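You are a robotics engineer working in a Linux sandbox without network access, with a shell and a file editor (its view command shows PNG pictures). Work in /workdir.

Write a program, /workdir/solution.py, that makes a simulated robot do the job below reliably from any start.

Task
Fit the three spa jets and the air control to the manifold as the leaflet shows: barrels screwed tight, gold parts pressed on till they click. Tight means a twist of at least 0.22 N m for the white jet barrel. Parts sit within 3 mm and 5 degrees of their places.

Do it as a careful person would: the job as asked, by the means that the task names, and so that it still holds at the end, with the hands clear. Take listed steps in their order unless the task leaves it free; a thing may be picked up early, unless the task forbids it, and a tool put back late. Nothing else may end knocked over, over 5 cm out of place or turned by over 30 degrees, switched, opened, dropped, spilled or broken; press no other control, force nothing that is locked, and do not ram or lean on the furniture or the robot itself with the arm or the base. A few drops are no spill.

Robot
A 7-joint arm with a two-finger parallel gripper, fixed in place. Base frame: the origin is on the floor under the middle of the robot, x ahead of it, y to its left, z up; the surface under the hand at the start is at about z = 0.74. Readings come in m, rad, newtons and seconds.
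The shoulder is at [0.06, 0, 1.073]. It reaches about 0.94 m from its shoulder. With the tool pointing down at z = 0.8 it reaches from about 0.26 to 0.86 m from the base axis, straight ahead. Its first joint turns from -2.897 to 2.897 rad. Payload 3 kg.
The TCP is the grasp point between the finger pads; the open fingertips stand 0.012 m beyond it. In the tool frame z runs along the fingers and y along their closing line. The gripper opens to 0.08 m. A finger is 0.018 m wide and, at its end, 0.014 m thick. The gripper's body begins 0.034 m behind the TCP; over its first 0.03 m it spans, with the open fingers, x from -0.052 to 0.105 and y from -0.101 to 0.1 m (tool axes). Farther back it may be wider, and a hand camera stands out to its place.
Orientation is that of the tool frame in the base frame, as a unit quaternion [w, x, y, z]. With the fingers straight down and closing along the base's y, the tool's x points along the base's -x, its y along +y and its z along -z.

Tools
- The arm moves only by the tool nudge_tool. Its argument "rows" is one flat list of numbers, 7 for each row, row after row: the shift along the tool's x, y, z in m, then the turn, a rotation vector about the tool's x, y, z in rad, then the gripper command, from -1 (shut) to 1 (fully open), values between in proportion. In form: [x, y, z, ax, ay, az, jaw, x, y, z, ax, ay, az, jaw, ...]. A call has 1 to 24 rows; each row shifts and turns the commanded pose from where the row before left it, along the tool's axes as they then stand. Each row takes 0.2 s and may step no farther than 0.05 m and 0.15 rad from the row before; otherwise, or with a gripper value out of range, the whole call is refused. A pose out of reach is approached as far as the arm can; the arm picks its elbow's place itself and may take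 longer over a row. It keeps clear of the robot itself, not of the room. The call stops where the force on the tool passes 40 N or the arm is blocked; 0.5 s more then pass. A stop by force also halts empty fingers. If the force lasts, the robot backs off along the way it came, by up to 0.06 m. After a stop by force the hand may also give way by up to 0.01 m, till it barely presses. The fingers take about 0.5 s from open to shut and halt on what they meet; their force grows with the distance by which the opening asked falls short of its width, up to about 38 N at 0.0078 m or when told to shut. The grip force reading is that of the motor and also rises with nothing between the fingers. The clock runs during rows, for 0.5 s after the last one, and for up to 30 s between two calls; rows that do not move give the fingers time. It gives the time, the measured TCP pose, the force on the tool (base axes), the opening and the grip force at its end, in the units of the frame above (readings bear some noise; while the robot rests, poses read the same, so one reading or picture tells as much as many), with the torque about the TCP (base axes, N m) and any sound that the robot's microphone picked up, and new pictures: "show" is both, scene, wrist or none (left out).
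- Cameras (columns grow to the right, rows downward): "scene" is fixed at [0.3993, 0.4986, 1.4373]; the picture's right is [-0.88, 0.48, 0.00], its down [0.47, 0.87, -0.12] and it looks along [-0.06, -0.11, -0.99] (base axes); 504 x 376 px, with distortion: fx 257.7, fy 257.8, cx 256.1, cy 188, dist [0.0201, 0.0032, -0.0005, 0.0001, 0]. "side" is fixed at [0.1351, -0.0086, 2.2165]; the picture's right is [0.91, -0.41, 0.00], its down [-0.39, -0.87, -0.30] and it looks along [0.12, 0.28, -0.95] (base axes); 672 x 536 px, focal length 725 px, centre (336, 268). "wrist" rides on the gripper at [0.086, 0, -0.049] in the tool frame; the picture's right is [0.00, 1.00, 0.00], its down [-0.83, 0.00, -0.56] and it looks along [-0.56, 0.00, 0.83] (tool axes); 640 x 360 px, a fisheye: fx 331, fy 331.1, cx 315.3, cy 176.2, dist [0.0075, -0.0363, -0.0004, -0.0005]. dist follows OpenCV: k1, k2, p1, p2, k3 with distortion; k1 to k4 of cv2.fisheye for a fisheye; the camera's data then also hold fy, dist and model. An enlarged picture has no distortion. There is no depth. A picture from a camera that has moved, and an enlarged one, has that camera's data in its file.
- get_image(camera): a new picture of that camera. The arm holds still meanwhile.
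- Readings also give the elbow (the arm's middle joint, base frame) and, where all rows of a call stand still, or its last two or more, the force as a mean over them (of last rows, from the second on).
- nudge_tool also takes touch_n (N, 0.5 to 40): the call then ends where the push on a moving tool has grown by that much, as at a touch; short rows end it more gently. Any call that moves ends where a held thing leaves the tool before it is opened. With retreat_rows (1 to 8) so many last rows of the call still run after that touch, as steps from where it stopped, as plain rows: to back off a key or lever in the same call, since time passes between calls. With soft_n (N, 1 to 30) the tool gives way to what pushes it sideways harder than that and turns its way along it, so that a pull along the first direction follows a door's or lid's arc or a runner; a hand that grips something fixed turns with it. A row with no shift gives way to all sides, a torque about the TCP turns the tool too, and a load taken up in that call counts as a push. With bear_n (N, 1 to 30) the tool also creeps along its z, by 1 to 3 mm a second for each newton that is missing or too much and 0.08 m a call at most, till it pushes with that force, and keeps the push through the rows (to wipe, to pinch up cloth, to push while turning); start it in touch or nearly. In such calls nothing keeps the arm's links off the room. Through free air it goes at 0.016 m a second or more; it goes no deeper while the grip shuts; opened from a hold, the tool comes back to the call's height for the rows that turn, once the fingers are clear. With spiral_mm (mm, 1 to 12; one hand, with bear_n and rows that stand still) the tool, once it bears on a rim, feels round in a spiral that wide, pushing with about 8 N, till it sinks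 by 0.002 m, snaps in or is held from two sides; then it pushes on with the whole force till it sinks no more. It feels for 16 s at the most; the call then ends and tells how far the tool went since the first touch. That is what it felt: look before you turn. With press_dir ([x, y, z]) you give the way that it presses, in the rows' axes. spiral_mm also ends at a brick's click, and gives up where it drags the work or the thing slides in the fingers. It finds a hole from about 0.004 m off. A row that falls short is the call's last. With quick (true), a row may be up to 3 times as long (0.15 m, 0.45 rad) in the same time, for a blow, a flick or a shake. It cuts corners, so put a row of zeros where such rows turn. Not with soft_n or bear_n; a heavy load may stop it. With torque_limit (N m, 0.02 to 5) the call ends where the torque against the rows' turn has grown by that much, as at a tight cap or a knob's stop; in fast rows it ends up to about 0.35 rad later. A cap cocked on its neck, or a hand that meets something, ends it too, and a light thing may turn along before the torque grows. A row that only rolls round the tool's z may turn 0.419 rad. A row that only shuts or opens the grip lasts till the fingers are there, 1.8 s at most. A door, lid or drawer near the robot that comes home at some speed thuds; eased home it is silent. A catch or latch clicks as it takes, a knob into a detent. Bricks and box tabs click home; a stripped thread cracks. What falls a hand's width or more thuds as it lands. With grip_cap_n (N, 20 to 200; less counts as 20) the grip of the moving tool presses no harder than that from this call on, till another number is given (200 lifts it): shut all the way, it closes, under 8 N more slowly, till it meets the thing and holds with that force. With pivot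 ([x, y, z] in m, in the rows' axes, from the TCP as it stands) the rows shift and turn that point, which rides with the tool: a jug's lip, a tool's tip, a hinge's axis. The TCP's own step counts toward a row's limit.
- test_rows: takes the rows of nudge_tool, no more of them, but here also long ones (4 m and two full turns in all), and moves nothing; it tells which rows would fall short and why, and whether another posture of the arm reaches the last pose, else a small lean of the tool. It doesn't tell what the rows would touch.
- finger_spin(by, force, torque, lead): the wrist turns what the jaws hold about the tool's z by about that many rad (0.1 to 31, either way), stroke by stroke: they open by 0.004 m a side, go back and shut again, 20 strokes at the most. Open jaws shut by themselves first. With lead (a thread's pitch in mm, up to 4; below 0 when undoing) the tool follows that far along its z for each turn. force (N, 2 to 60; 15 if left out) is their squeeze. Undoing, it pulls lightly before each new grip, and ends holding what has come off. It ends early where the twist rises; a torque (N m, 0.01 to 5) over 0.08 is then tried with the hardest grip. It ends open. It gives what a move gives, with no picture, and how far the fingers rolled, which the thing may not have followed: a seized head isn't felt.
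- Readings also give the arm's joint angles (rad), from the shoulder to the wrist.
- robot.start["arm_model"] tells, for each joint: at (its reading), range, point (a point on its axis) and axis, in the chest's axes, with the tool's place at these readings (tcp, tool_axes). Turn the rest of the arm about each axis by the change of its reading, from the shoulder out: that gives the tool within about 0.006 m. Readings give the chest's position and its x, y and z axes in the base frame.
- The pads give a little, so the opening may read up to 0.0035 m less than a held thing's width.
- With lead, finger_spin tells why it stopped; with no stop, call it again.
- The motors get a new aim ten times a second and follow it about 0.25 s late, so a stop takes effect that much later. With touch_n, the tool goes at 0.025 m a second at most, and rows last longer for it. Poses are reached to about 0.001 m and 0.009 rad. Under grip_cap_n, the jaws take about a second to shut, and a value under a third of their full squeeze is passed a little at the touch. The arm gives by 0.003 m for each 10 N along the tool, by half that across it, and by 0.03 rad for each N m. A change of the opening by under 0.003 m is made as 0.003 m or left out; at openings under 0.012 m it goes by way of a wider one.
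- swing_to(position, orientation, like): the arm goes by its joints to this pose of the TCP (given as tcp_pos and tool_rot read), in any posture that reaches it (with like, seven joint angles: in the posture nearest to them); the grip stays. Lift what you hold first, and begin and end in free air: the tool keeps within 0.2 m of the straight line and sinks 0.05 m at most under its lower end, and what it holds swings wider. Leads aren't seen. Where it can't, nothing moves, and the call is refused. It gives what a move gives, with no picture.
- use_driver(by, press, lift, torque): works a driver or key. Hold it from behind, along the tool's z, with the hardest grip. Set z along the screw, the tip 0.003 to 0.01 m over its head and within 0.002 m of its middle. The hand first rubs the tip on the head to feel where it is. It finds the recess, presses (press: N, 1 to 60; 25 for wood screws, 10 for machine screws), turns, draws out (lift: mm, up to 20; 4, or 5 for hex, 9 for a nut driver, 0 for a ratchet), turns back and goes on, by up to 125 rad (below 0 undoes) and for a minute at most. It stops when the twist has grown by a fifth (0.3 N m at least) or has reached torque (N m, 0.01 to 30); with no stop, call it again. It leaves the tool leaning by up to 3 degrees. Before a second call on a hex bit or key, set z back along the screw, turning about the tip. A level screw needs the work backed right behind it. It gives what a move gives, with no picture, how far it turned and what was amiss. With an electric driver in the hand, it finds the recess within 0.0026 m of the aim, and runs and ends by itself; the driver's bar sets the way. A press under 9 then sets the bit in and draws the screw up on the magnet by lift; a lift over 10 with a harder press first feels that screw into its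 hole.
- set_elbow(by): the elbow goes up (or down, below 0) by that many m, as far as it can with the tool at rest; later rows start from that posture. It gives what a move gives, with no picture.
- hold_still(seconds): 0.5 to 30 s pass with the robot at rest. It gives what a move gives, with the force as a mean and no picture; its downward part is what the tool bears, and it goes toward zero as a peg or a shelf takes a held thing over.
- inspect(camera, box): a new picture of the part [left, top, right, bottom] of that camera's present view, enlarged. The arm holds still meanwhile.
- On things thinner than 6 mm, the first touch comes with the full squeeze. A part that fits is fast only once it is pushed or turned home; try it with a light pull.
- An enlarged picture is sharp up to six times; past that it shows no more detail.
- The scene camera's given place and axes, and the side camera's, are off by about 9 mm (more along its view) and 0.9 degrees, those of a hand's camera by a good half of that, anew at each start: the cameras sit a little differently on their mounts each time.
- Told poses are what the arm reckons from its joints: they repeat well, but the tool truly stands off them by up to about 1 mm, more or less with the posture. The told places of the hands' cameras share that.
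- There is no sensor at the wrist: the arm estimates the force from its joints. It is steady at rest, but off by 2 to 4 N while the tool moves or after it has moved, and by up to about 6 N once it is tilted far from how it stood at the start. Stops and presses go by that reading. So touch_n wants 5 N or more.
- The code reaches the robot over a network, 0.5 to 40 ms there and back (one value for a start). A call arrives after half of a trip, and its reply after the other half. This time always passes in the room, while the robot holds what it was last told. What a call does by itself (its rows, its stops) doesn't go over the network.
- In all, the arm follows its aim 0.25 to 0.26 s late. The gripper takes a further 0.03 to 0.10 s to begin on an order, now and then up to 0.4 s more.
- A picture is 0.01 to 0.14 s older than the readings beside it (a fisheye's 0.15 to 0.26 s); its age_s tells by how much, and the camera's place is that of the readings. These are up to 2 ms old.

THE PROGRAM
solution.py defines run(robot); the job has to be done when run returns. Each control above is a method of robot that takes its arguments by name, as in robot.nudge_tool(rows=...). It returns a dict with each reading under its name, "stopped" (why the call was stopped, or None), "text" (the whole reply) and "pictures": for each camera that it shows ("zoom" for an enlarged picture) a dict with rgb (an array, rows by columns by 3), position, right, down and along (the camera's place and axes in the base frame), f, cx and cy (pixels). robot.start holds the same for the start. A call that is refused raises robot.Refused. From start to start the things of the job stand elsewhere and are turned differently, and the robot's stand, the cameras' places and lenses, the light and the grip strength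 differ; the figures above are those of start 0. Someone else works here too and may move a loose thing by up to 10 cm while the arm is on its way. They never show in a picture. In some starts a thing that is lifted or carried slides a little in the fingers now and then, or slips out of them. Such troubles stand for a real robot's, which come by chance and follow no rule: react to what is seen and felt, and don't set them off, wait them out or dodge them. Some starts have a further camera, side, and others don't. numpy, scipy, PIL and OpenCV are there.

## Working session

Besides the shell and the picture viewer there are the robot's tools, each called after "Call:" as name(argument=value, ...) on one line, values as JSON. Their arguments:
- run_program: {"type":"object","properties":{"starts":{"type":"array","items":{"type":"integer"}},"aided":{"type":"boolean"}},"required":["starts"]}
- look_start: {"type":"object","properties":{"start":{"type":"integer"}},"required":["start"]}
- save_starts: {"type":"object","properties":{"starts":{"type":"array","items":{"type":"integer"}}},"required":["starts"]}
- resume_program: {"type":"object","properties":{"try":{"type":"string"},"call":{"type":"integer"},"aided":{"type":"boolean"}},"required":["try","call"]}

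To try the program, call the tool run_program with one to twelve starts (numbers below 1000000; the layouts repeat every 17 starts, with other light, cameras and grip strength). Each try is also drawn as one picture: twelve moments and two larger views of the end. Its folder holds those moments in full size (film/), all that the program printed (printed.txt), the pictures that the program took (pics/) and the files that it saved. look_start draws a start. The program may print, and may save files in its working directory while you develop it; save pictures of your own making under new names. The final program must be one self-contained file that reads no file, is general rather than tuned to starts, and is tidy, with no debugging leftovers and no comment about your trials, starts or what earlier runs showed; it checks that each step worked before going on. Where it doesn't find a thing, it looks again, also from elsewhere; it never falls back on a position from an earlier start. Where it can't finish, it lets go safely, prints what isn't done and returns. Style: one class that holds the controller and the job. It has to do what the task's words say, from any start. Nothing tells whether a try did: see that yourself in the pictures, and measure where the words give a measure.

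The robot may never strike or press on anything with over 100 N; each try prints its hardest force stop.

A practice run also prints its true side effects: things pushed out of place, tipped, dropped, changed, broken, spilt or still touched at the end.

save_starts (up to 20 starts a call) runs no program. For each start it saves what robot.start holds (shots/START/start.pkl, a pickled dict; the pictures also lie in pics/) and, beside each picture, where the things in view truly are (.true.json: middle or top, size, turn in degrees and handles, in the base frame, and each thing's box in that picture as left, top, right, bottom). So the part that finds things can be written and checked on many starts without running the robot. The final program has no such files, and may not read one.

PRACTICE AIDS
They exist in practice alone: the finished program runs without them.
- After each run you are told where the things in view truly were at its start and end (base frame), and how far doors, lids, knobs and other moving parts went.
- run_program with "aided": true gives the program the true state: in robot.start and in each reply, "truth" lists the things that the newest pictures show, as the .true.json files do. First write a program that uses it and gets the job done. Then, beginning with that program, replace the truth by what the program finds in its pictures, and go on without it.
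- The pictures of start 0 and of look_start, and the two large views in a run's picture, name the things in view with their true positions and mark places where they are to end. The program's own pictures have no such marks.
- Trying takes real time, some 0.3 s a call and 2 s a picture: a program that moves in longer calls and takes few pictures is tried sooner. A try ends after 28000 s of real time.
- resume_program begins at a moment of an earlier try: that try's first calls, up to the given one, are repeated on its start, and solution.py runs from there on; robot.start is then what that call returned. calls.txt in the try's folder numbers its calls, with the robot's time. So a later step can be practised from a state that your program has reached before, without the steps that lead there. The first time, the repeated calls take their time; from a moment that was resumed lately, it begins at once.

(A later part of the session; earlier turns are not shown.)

View /tmp/ends.png

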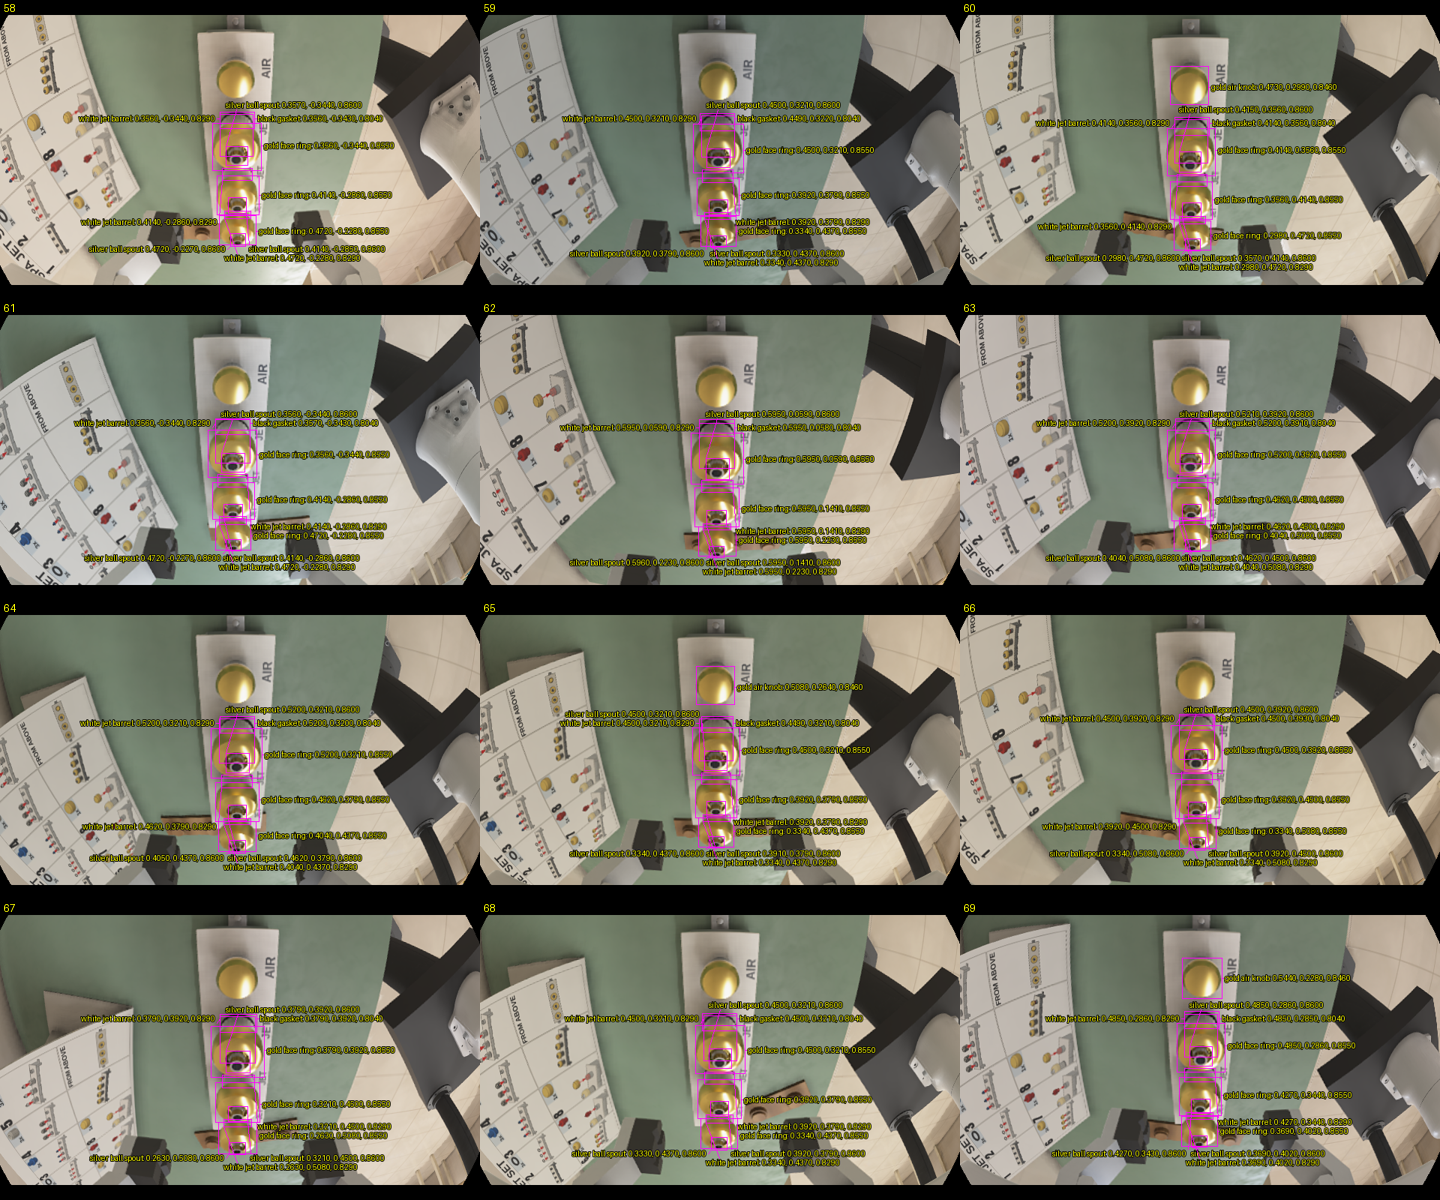

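```bash
cd /workdir && sed -n 895,1240p solution.py
```

```text
        layers = [cv2.GaussianBlur(layer, (0, 0), 0.8) for layer in (bare, seen * (1 - bare) * inside, inside)]
        rating, foot, heading = self.best_place(grid, layers, self.heading + np.radians(np.arange(-45, 46)), rate)
        if rating > 0.5:
            self.leaflet = foot, heading
        return rating > 0.5

    def inside_table(self, point):
        """How far inside the table's edge the point lies."""
        return cv2.pointPolygonTest(self.table_edge, (float(point[0]), float(point[1])), True)

    def shade(self, grid, eye, blocks, margin):
        """The cells of a level grid that these blocks, grown by the margin, hide from the eye."""
        mask = np.zeros(grid.shape[:2], np.uint8)
        cell, height = grid[0, 1, 0] - grid[0, 0, 0], grid[0, 0, 2]
        for x, y, heading, length, width, rounding, top, bottom in blocks:
            corners = []
            for angle in (np.arange(12) + 0.5) * np.pi / 6:
                c, s = np.cos(angle), np.sin(angle)
                along, ahead = np.sign(c) * length + c * (rounding + margin), np.sign(s) * width + s * (rounding + margin)
                corner = [x, y, 0] + along * self.level(heading) + ahead * self.level(heading + np.pi / 2)
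                for z in (bottom, min(top, eye[2] - 0.02)):
                    corners.append((eye + (corner - eye) * (eye[2] - height) / (eye[2] - z) - grid[0, 0])[:2] / cell)
            cv2.fillConvexPoly(mask, cv2.convexHull(np.round(corners).astype(np.int32)), 1)
        return mask > 0

    @staticmethod
    def disc(cells):
        return cv2.getStructuringElement(cv2.MORPH_ELLIPSE, (2 * int(cells) + 1,) * 2)

    def dark_loops(self, light, cell):
        """The middles of black bands as long as a gasket is wide, however it is tilted."""
        band = (cv2.morphologyEx(light, cv2.MORPH_BLACKHAT, self.disc(0.008 / cell)) > 0.25) & (light < BLACK)
        band = cv2.morphologyEx(band.astype(np.uint8), cv2.MORPH_OPEN, self.disc(1))
        middles = np.zeros_like(band)
        for contour in cv2.findContours(band, cv2.RETR_EXTERNAL, cv2.CHAIN_APPROX_NONE)[0]:
            middle, sides, _ = cv2.minAreaRect(contour)
            if 0.034 < max(sides) * cell < 0.066 and min(sides) * cell > 0.012:
                cv2.circle(middles, np.round(middle).astype(int), 5, 1, -1)
        return middles > 0

    def blobs(self, picture):
        """Patches of the parts' colours, seen from above, and the cells that were seen well."""
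        eye, cell, plate = self.camera(picture)[0], 1.5 * MM, self.ports[0, 2]
        drop = eye[2] - self.table - 0.02
        grid = self.ground(eye, 1.1 * drop, cell, self.table + 0.02)
        blur = max(0.5, 0.4 * cell * picture.f / drop)
        hues = self.sample(cv2.GaussianBlur(picture.hues, (0, 0), blur), self.project(picture, grid))
        red, blue, light = (hues - self.white_hue).transpose(2, 0, 1)

        def grown(mask, by):
            return cv2.dilate(mask.astype(np.uint8), self.disc(by / cell)) > 0

        on_table = np.zeros(grid.shape[:2], np.uint8)
        edge = eye[:2] + (self.table_edge - eye[:2]) * drop / (drop + 0.02)
        cv2.fillConvexPoly(on_table, np.round((edge - grid[0, 0, :2]) / cell).astype(np.int32), 1)
        shown = self.in_view(picture, grid)
        usable = (shown & (on_table > 0) & ~self.shade(grid, eye, self.leaflet_blocks(), 0.008)
                  & ~self.shade(grid, eye, self.stack_blocks(), 0.005))
        manifold = self.shade(grid, eye, self.manifold_blocks(), 0.005)
        clean = (*self.manifold_point(0, -0.006)[:2], self.heading, PLATE_HALF[0] - 0.008, 0.032, 0, plate, plate)
        on_plate = self.shade(grid, eye, [clean], 0)
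        masks = {"blue": (blue > 0.25) & (red < -0.15), "red": (red > 0.55) & (blue > -0.3),
                 "gold": (blue < -0.5) & (red < -0.45 * blue)}
        brown = (red > 0.12) & (blue < -0.12) & ~masks["red"] & ~grown(masks["gold"], 0.004)
        turn = np.arange(16) * np.pi / 8
        ring = [np.sort([np.roll(light, np.round(radius / cell * np.array([np.sin(a), np.cos(a)])).astype(int), (0, 1))
                         for a in turn], 0) for radius in (0.009, 0.019, 0.028)]
        darkness = np.minimum(ring[0][8], ring[2][8]) - ring[1][12]
        masks["black"] = grown((darkness > 0.26) & (ring[1][12] < BLACK), 0.006)
        if "gasket" in self.upset:
            masks["black"] |= self.dark_loops(light + np.maximum(np.maximum(red, blue), 0), cell)
        taken = grown(masks["blue"] | masks["red"] | masks["gold"] | brown, 0.007) | grown(masks["black"], 0.024)
        contrast = cv2.morphologyEx(light, cv2.MORPH_GRADIENT, self.disc(2))
        foreign = np.linalg.norm((hues - self.table_hue)[..., :2], axis=-1) > 0.075
        floor = (on_plate & bool(self.upset) | ~manifold) & ~grown(on_table == 0, 0.008)
        masks["pale"] = foreign & (contrast > 0.3) & ~taken & floor
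        masks["brown"] = brown
        whole = ~grown(~shown, 0.003)
        steep = np.linalg.norm(grid[..., :2] - eye[:2], axis=-1) < 0.9 * drop
        found = []
        for colour, mask in masks.items():
            mask = cv2.morphologyEx((mask & usable).astype(np.uint8), cv2.MORPH_CLOSE, self.disc(4))
            for contour in cv2.findContours(mask, cv2.RETR_EXTERNAL, cv2.CHAIN_APPROX_NONE)[0]:
                (u, v), sides, angle = cv2.minAreaRect(contour)
                place = int(round(v)), int(round(u))
                if (cv2.contourArea(contour) * cell ** 2 > 50e-6 and steep[place]
                        and whole[contour[:, 0, 1], contour[:, 0, 0]].all()):
                    found.append(Record(colour=colour, point=grid[place], length=max(sides) * cell,
                                        breadth=min(sides) * cell, on_plate=on_plate[place],
                                        heading=np.radians(angle + 90 * (sides[0] < sides[1]))))
        clear = ~grown(~(usable & (on_plate | ~manifold)), 0.02) & ~grown(~shown, 0.045) & steep
        return found, grid, clear

    def find_again(self, thing, picture):
        """A known part as it shows in a new picture, near its place and in the same attitude."""
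        return self.match([picture], [(thing.shape, thing.foot, thing.axis, UP)], 0.006, UPRIGHT)

    def note_things(self, picture):
        """Brings the list of loose parts, and the gasket strip's place, up to date with a picture."""
        blobs, grid, clear = self.blobs(picture)
        eye, found = self.camera(picture)[0], []
        for blob in blobs:
            if blob.colour == "brown" and 0.2 < blob.length < 0.25 and blob.breadth < 0.085:
                self.strip = eye + (blob.point - eye) * (eye[2] - self.table - STRIP_HEIGHT) / (eye[2] - blob.point[2]), blob.heading
        for blob in blobs:
            shapes = [self.shapes[kind] for kind in PARTS if PARTS[kind][0] == blob.colour]
            if not shapes or blob.length > 0.12:
                continue
            floor = self.ports[0, 2] if blob.on_plate else self.table
            if blob.colour == "black" and self.strip is not None:
                floor += PEG_HEIGHT * (np.linalg.norm((self.pegs() - blob.point)[:, :2], axis=1).min() < 0.025)
            guesses = []
            for shape in shapes:
                centre = eye + (blob.point - eye) * (eye[2] - floor - shape.height / 2) / (eye[2] - blob.point[2])
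                guesses.append((shape, centre - UP * shape.height / 2, UP, UP))
            thing = self.match([picture], guesses, 0.018, UPRIGHT, keep=2)
            thing.sure = thing.support > SURE
            if not thing.sure:
                thing.shape, thing.foot = min(guesses, key=lambda guess: abs(2.1 * guess[0].radius - blob.length))[:2]
            if thing.sure or all(np.linalg.norm(self.middle(thing) - place) > 0.02 for place in self.phantoms):
                found.append(thing)
        kept = []
        for thing in self.things:
            centre = self.middle(thing)
            spot = eye + (centre - eye) * (eye[2] - grid[0, 0, 2]) / (eye[2] - centre[2])
            column, row = np.round((spot - grid[0, 0])[:2] / (1.5 * MM)).astype(int)
            twins = [new for new in found if np.linalg.norm((self.middle(new) - centre)[:2]) < 0.022]
            in_sight = min(row, column) >= 0 and max(row, column) < len(grid) and clear[row, column]
            if any(new.sure for new in twins):
                continue
            if thing.sure and (not in_sight or self.find_again(thing, picture).support > SURE):
                found = [new for new in found if all(new is not twin for twin in twins)]
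                kept.append(thing)
            elif not twins and not in_sight:
                kept.append(thing)
        for thing in sorted(found, key=lambda new: -new.support):
            if all(np.linalg.norm((self.middle(thing) - self.middle(other))[:2])
                   > max(0.022, other.sure * (other.shape.radius + 0.007)) for other in kept):
                kept.append(thing)
        self.things = kept

    # ---------------------------------------------------------------- the survey

    def overview(self, point, yaw):
        """A wide picture from high over a point of the table."""
        pose = self.within_reach(self.view_pose(np.r_[point[:2], self.table], yaw, 0.36, 0.237, 0.43))
        self.travel(pose)
        return self.shoot()

    def find_manifold(self):
        """Looks where the fixed cameras suggest, then all round; gives a picture of the manifold."""
        places = []
        for name, shot in self.robot.start["pictures"].items():
            if name != "wrist" and self.spot_manifold(self.develop(shot)) > 0.15:
                places.append((self.manifold_point(0.04), self.heading))
        for azimuth in (0.6, 0.0, -0.6, 1.2, -1.2, 0.3, -0.3, 0.9, -0.9):
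            places.append((SHOULDER + 0.52 * self.level(azimuth), azimuth + np.pi / 2))
        for point, yaw in places:
            picture = self.overview(point, yaw)
            rating = self.spot_manifold(picture)
            if rating > 0.15 and np.linalg.norm((self.manifold_point(0.04) - point)[:2]) > 0.05:
                picture = self.overview(self.manifold_point(0.04), self.heading)
                rating = self.spot_manifold(picture)
            if rating > 0.5:
                return picture
        raise Unfinished("the manifold wasn't found")

    def measure_ports(self, overview):
        """Calibrates the camera on the ports; each port ends placed as seen in the fitting posture."""
        views = [(along, 0, 0, 0.25, 0.15) for along in (np.arange(4) - 1.5) * PORT_PITCH]
        views += [(0.041, 0, -0.45, 0, 0.2), (0.041, -3.0, 0, 0.25, 0.15), (-0.041, -3.0, 0.55, 0.05, 0.19)]
        pictures = []
        for along, turn, pitch, rise, distance in views:
            point = self.manifold_point(along, 0, PLATE_HEIGHT + 0.013)
            for share in (1, 0.7, 0.4, 0):
                pose = self.view_pose(point, self.heading + turn, share * pitch, rise, distance)
                if len(pictures) < 4 or self.handy(pose) and self.clearance(pose, self.opening, self.obstacles()) > 0.03:
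                    self.travel(pose)
                    pictures.append(self.shoot(point, 0.48 * distance))
                    break
        if not self.calibrate([overview] + pictures):
            raise Setback("the ports didn't show clearly")
        for port, picture in zip(self.ports, pictures):
            port[:2] = self.refine([picture], self.shapes["port"], port, UP, UPRIGHT, np.eye(3)).foot[:2]
        return pictures[:4]

    def survey(self):
        self.set_opening(0.0)
        for _ in range(3):
            try:
                pictures = [self.find_manifold()]
                pictures += [self.overview(self.manifold_point(along), self.heading) for along in (0.38, -0.3)]
                self.learn_hues(pictures[0])
                self.map_table(pictures)
                close_ups = self.measure_ports(pictures[0])
                break
            except (Setback, self.robot.Refused) as setback:
                print(f"Looking for the manifold again: {setback}.")
        else:
            raise Unfinished("the manifold's ports couldn't be measured")
        self.learn_hues(pictures[0])
        self.map_table(pictures)
        if self.labels_behind(close_ups[1]):
            self.ports = self.ports[::-1]
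        for picture in pictures:
            self.note_things(picture)

    # ---------------------------------------------------------------- looking for parts

    def missing(self):
        return [step for step in STEPS if step not in self.fitted]

    def candidates(self, kind):
        colour = self.shapes[kind].colour
        return [thing for thing in self.things
                if thing.shape.kind == kind or not thing.sure and thing.shape.colour == colour]

    def all_seen(self, kind):
        return len(self.candidates(kind)) >= sum(wanted == kind for wanted, _ in self.missing())

    def is_fitted(self, thing):
        """Whether what was seen is one of the parts already in place."""
        rise = (thing.shape.seat + thing.shape.height / 2) * UP
        return any(np.linalg.norm(self.ports[port] + rise - self.middle(thing)) < 0.008
                   for kind, port in self.fitted if kind == thing.shape.kind)

    def forget(self, thing):
        self.things = [other for other in self.things if other is not thing]

    def plan_looks(self, kind):
        """The looks of a search, the nearest first; only a part that fell is likely to be under or on the manifold."""
        wide = [(self.look_over, self.manifold_point(along, ahead))
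                for along, ahead in product((0.04, -0.22, 0.3, -0.48, 0.56), (0, 0.14, -0.12))]
        close = [(self.look_under, self.manifold_point(along, ahead))
                 for along, ahead in product((-0.1, 0, 0.1), (0.04, -0.04))]
        close += [(partial(self.look_on_stack, kind), place) for place in self.ports]
        return [look for looks in ([wide + close] if kind in self.upset else [wide, close])
                for look in sorted(looks, key=lambda look: np.linalg.norm((look[1] - self.focus)[:2]))]

    def search(self, kind):
        """Goes on looking till no such part is missed; where none at all shows, it starts over once."""
        for _ in range(2):
            if self.looks is None:
                self.looks = self.plan_looks(kind)
            while self.looks and not self.all_seen(kind):
                look, place = self.looks.pop(0)
                with suppress(Setback):
                    look(place)
            if self.candidates(kind):
                return
            self.looks, self.phantoms = None, []
            self.upset.add(kind)
        raise Unfinished(f"no {kind} was found")

    def look_over(self, place):
        self.note_things(self.overview(place, self.heading))

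    def look_under(self, place):
        """Looks at a place beside the pipe, in under the plate's edge."""
        ahead = self.level(self.heading + np.pi / 2)
        outward = ahead * np.sign((place - self.manifold_point(0)) @ ahead)
        self.go_look(place, self.heading, like=np.cos(0.55) * UP + np.sin(0.55) * outward)
        self.note_things(self.shoot())

    def look_on_stack(self, kind, place):
        """Looks for a loose part perched on the port at this place."""
        shape, port = self.shapes[kind], np.linalg.norm(self.ports - place, axis=1).argmin()
        centre = place + UP * (self.stack_top(port) + shape.height / 4)
        self.go_look(centre, self.heading)
        thing = self.study(centre, [shape])[0]
        if thing.support > SEATED and not self.is_fitted(thing):
            self.things = [other for other in self.things
                           if np.linalg.norm(self.middle(other) - self.middle(thing)) > 0.02] + [thing]

    def find_astray(self, kind, port):
        """Looks for a part that slipped or didn't go home; tells whether it sits right on its port."""
        self.focus, self.astray, self.looks, self.phantoms = self.astray, None, None, []
        self.upset.add(kind)
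        if np.linalg.norm((self.ports[port] - self.focus)[:2]) < 0.06 and self.shapes[kind].colour != "gold":
            if kind == "gasket":
                self.push_gasket_down(port)
            seen = self.see_on_port(kind, port, -np.pi / 2, 0.07)
            if seen.support > SEATED and self.is_home(seen, port, self.play(kind)):
                return True
        over_plate = self.gaps(self.focus[None], np.array(self.manifold_blocks()[:1]))[0, 0] <= 0
        self.go_look(np.r_[self.focus[:2], self.table + PLATE_HEIGHT * over_plate], self.heading, distance=0.26)
        self.note_things(self.shoot())
        return False

    def attitudes(self, centre, shapes, leaning):
        """Guesses at how one of these parts lies round a point: at rest on a flat top, or leaning."""
        for shape in shapes:
            tilts = np.arange(1, 11) * (0.15 if shape.kind == "gasket" else 0.29) if leaning else self.rest_tilts(shape)
            for tilt in tilts:
                for heading in np.arange(24 if 0.03 < tilt < 3.11 else 1) * np.pi / 12:
                    axis = np.cos(tilt) * UP + np.sin(tilt) * self.level(heading)
                    yield shape, centre - axis * shape.height / 2, axis, UP

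    def study(self, centre, shapes, hints=()):
        """Works out from two views what lies round a point, and how; gives it and the last picture."""
        pictures = [self.shoot(centre, 0.055)]
        self.go_look(centre, self.pose[3], unlike=self.unit(self.eye(self.pose) - centre))
        pictures.append(self.shoot(centre, 0.055))
        fits = [self.refine(pictures, hint.shape, hint.foot, hint.axis, LOOSE, np.eye(3)) for hint in hints]
        for leaning in (False, True):
            fits.append(self.match(pictures, self.attitudes(centre, shapes, leaning), 0.025, LOOSE, keep=6))
            if fits[-1].support > 0.7:
                break
        thing = max(fits, key=lambda fit: fit.support)
        thing.sure = True
        if thing.shape.kind == "gasket" and thing.axis[2] < 0:
            thing.foot, thing.axis = thing.foot + thing.axis * thing.shape.height, -thing.axis
        if thing.axis[2] > 0.997:
            thing.foot, thing.axis = self.middle(thing) - UP * thing.shape.height / 2, UP
        return thing, pictures[1]

    def examine(self, thing):
        """Looks at a thing from close by; gives it as it stands now, if it is there, and the picture of it."""
        colour, centre = thing.shape.colour, self.middle(thing)
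        grasp = self.plan_grasp(thing, self.heading)
        self.go_look(centre, *((self.heading, 0.0) if grasp is None else grasp.pose[3:]))
        picture = self.shoot()
        self.note_things(picture)
        alike = [other for other in self.things
                 if other.shape.colour == colour and np.linalg.norm((self.middle(other) - centre)[:2]) < 0.04]
        if not alike:
            if thing.sure:
                self.focus, self.looks = centre, None
                self.look_over(centre)
            else:
                self.phantoms.append(centre)
            return None, picture
        found = min(alike, key=lambda other: np.linalg.norm(self.middle(other) - centre))
        if found is thing or not found.sure or found.shape.kind in self.upset:
            kinds = {wanted for wanted, _ in self.missing() if self.shapes[wanted].colour == colour}
            seen, picture = self.study(self.middle(found), [self.shapes[name] for name in sorted(kinds)], [thing])
            self.forget(found)
            if seen.support < STUDIED or self.is_fitted(seen):
                self.phantoms.append(self.middle(found))
                return None, picture
            self.things.append(seen)
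            found = seen
        return found, picture

    # ---------------------------------------------------------------- picking up and setting down
```

```bash
cd /workdir && ls runs/061_start60/film runs/061_start65/film runs/061_start69/film | tr '\n' ' '; ls runs/061_start64/pics | head -20 | tr '\n' ' '; sed -n 225,350p runs/061_start64/calls.txt | awk '{printf "%s@%s:%s ", $1,$2,substr($4,1,3)}'
```

```text
runs/061_start60/film: 00_0s.png 01_30s.png 02_75s.png 03_100s.png 04_128s.png 05_168s.png 06_224s.png 07_281s.png 08_401s.png 09_557s.png 10_762s.png 11_895s.png  runs/061_start65/film: 00_0s.png 01_29s.png 02_68s.png 03_108s.png 04_138s.png 05_179s.png 06_231s.png 07_292s.png 08_365s.png 09_612s.png 10_777s.png 11_911s.png  runs/061_start69/film: 00_0s.png 01_30s.png 02_75s.png 03_102s.png 04_129s.png 05_161s.png 06_215s.png 07_271s.png 08_373s.png 09_531s.png 10_727s.png 11_886s.png 000_scene.json 000_scene.png 000_side.json 000_side.png 000_wrist.json 000_wrist.png 004_zoom.json 004_zoom.png 006_zoom.json 006_zoom.png 009_zoom.json 009_zoom.png 011_zoom.json 011_zoom.png 014_zoom.json 014_zoom.png 016_zoom.json 016_zoom.png 018_zoom.json 018_zoom.png 225@341.4:nud 226@341.4:ins 227@343.0:nud 228@344.9:nud 229@346.2:nud 230@347.7:nud 231@349.2:nud 232@349.2:ins 233@352.6:nud 234@352.6:ins 235@355.5:nud 236@355.5:ins 237@358.5:nud 238@359.6:nud 239@361.1:nud 240@363.0:nud 241@364.0:hol 242@366.1:nud 243@366.1:ins 244@371.4:nud 245@371.4:ins 246@372.0:ins 247@374.3:nud 248@374.3:ins 249@406.2:nud 250@406.2:ins 251@409.3:nud 252@410.4:nud 253@411.9:nud 254@412.8:nud 255@418.4:nud 256@418.4:ins 257@420.2:nud 258@421.6:nud 259@422.5:nud 260@424.0:nud 261@428.1:nud 262@428.1:ins 263@428.4:ins 264@431.5:nud 265@431.5:ins 266@464.8:nud 267@464.8:ins 268@468.3:nud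 269@468.3:ins 270@472.9:nud 271@472.9:ins 272@476.4:nud 273@476.4:ins 274@478.8:nud 275@478.8:ins 276@496.3:nud 277@496.3:ins 278@500.4:nud 279@500.4:ins 280@502.7:nud 281@502.7:ins 282@519.2:nud 283@519.2:ins 284@522.8:nud 285@522.8:ins 286@525.1:nud 287@525.1:ins 288@544.7:nud 289@544.7:ins 290@549.9:nud 291@549.9:ins 292@553.5:nud 293@553.5:ins 294@558.0:nud 295@558.1:ins 296@560.4:nud 297@560.4:ins 298@578.7:nud 299@578.7:ins 300@584.5:nud 301@584.5:ins 302@589.2:nud 303@589.2:ins 304@594.2:nud 305@594.2:ins 306@594.8:ins 307@597.0:nud 308@597.0:ins 309@629.5:nud 310@629.5:ins 311@635.7:nud 312@635.7:ins 313@640.7:nud 314@640.7:ins 315@644.5:nud 316@644.5:ins 317@651.9:nud 318@651.9:ins 319@655.0:nud 320@655.0:ins 321@658.1:nud 322@658.1:ins 323@665.0:nud 324@665.0:ins 325@669.0:nud 326@669.0:ins 327@673.7:nud 328@673.7:ins 329@682.5:nud 330@682.5:ins 331@683.5:ins 332@685.7:nud 333@685.7:ins 334@695.1:nud 335@695.1:ins 336@698.2:nud 337@699.3:nud 338@700.7:nud 339@706.2:nud 340@707.1:nud 341@707.1:ins 342@708.7:nud 343@711.7:nud 344@712.4:nud 345@713.9:nud 346@715.4:nud 347@715.4:ins 348@717.3:nud 349@719.2:nud 350@762.0:fin 
```

```bash
cd /workdir && python3 - <<'EOF'
from PIL import Image, ImageDraw
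import glob
fs=['runs/061_start60/film/08_401s.png','runs/061_start65/film/08_365s.png','runs/061_start69/film/08_373s.png','runs/061_start60/film/07_281s.png','runs/061_start65/film/07_292s.png','runs/061_start69/film/07_271s.png']
W=Image.new('RGB',(504*3,376*2))
for i,f in enumerate(fs):
    im=Image.open(f).convert('RGB'); print(im.size); im=im.resize((504,376)); ImageDraw.Draw(im).text((4,2),f[5:],fill=(255,0,0)); W.paste(im,((i%3)*504,(i//3)*376))
W.save('/tmp/nz.png')
EOF
ls runs/061_start64/pics | grep png | sed -n 85,150p | tr '\n' ' '
```

```text
(640, 400)
(640, 400)
(640, 400)
(640, 400)
(640, 400)
(640, 400)
315_zoom.png 317_zoom.png 319_zoom.png 321_zoom.png 324_zoom.png 326_zoom.png 328_zoom.png 330_zoom.png 333_zoom.png 335_zoom.png 337_zoom.png 339_zoom.png 342_zoom.png 344_zoom.png 346_zoom.png 347_zoom.png 349_zoom.png 352_zoom.png 354_zoom.png 356_zoom.png 358_zoom.png 360_zoom.png 362_zoom.png 364_zoom.png 367_zoom.png 369_zoom.png 371_zoom.png 373_zoom.png 374_zoom.png 376_zoom.png 378_zoom.png 385_zoom.png 391_zoom.png 400_zoom.png 402_zoom.png 404_zoom.png 406_zoom.png 408_zoom.png 410_zoom.png 412_zoom.png 415_zoom.png 417_zoom.png 419_zoom.png 421_zoom.png 423_zoom.png 425_zoom.png 428_zoom.png 430_zoom.png 432_zoom.png 434_zoom.png 436_zoom.png 438_zoom.png 440_zoom.png 442_zoom.png 445_zoom.png 447_zoom.png 449_zoom.png 451_zoom.png 453_zoom.png 456_zoom.png 458_zoom.png 460_zoom.png 464_zoom.png 467_zoom.png 470_zoom.png 471_zoom.png 
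```

View /tmp/nz.png

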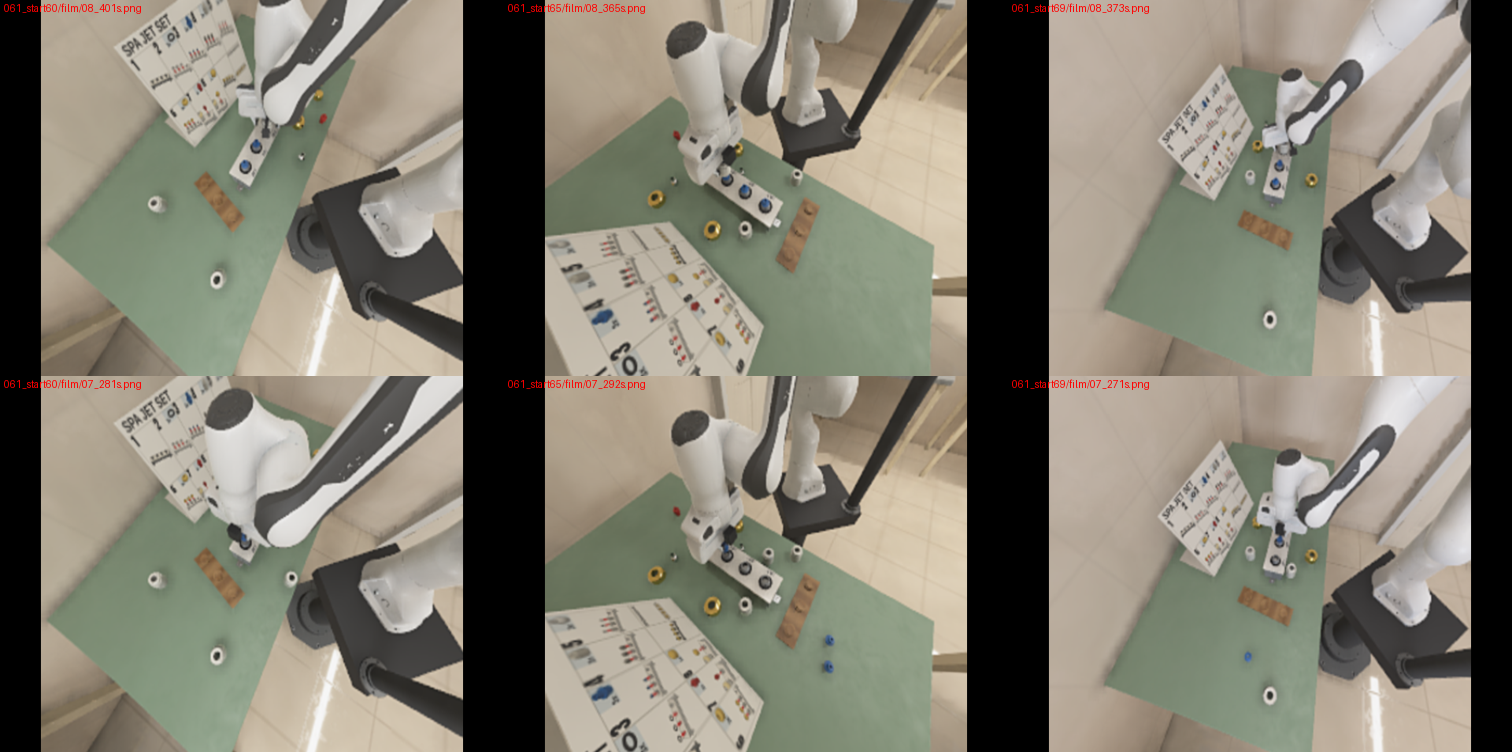

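```bash
cd /workdir && python3 - <<'EOF'
from PIL import Image, ImageDraw
import glob,os
fs=sorted(glob.glob('runs/061_start64/pics/*_zoom.png'))
print(len(fs), os.path.basename(fs[-1]))
sel=[f for f in fs if 335<=int(os.path.basename(f).split('_')[0])<=456]
print(len(sel))
cols=8;w=200;h=150
W=Image.new('RGB',(w*cols,h*((len(sel)+cols-1)//cols)))
for i,f in enumerate(sel):
    im=Image.open(f).convert('RGB'); im.thumbnail((w,h)); ImageDraw.Draw(im).text((4,2),os.path.basename(f)[:4],fill=(255,0,0)); W.paste(im,((i%cols)*w,(i//cols)*h))
W.save('/tmp/s64.png')
EOF
```

```text
325 938_zoom.png
51
```

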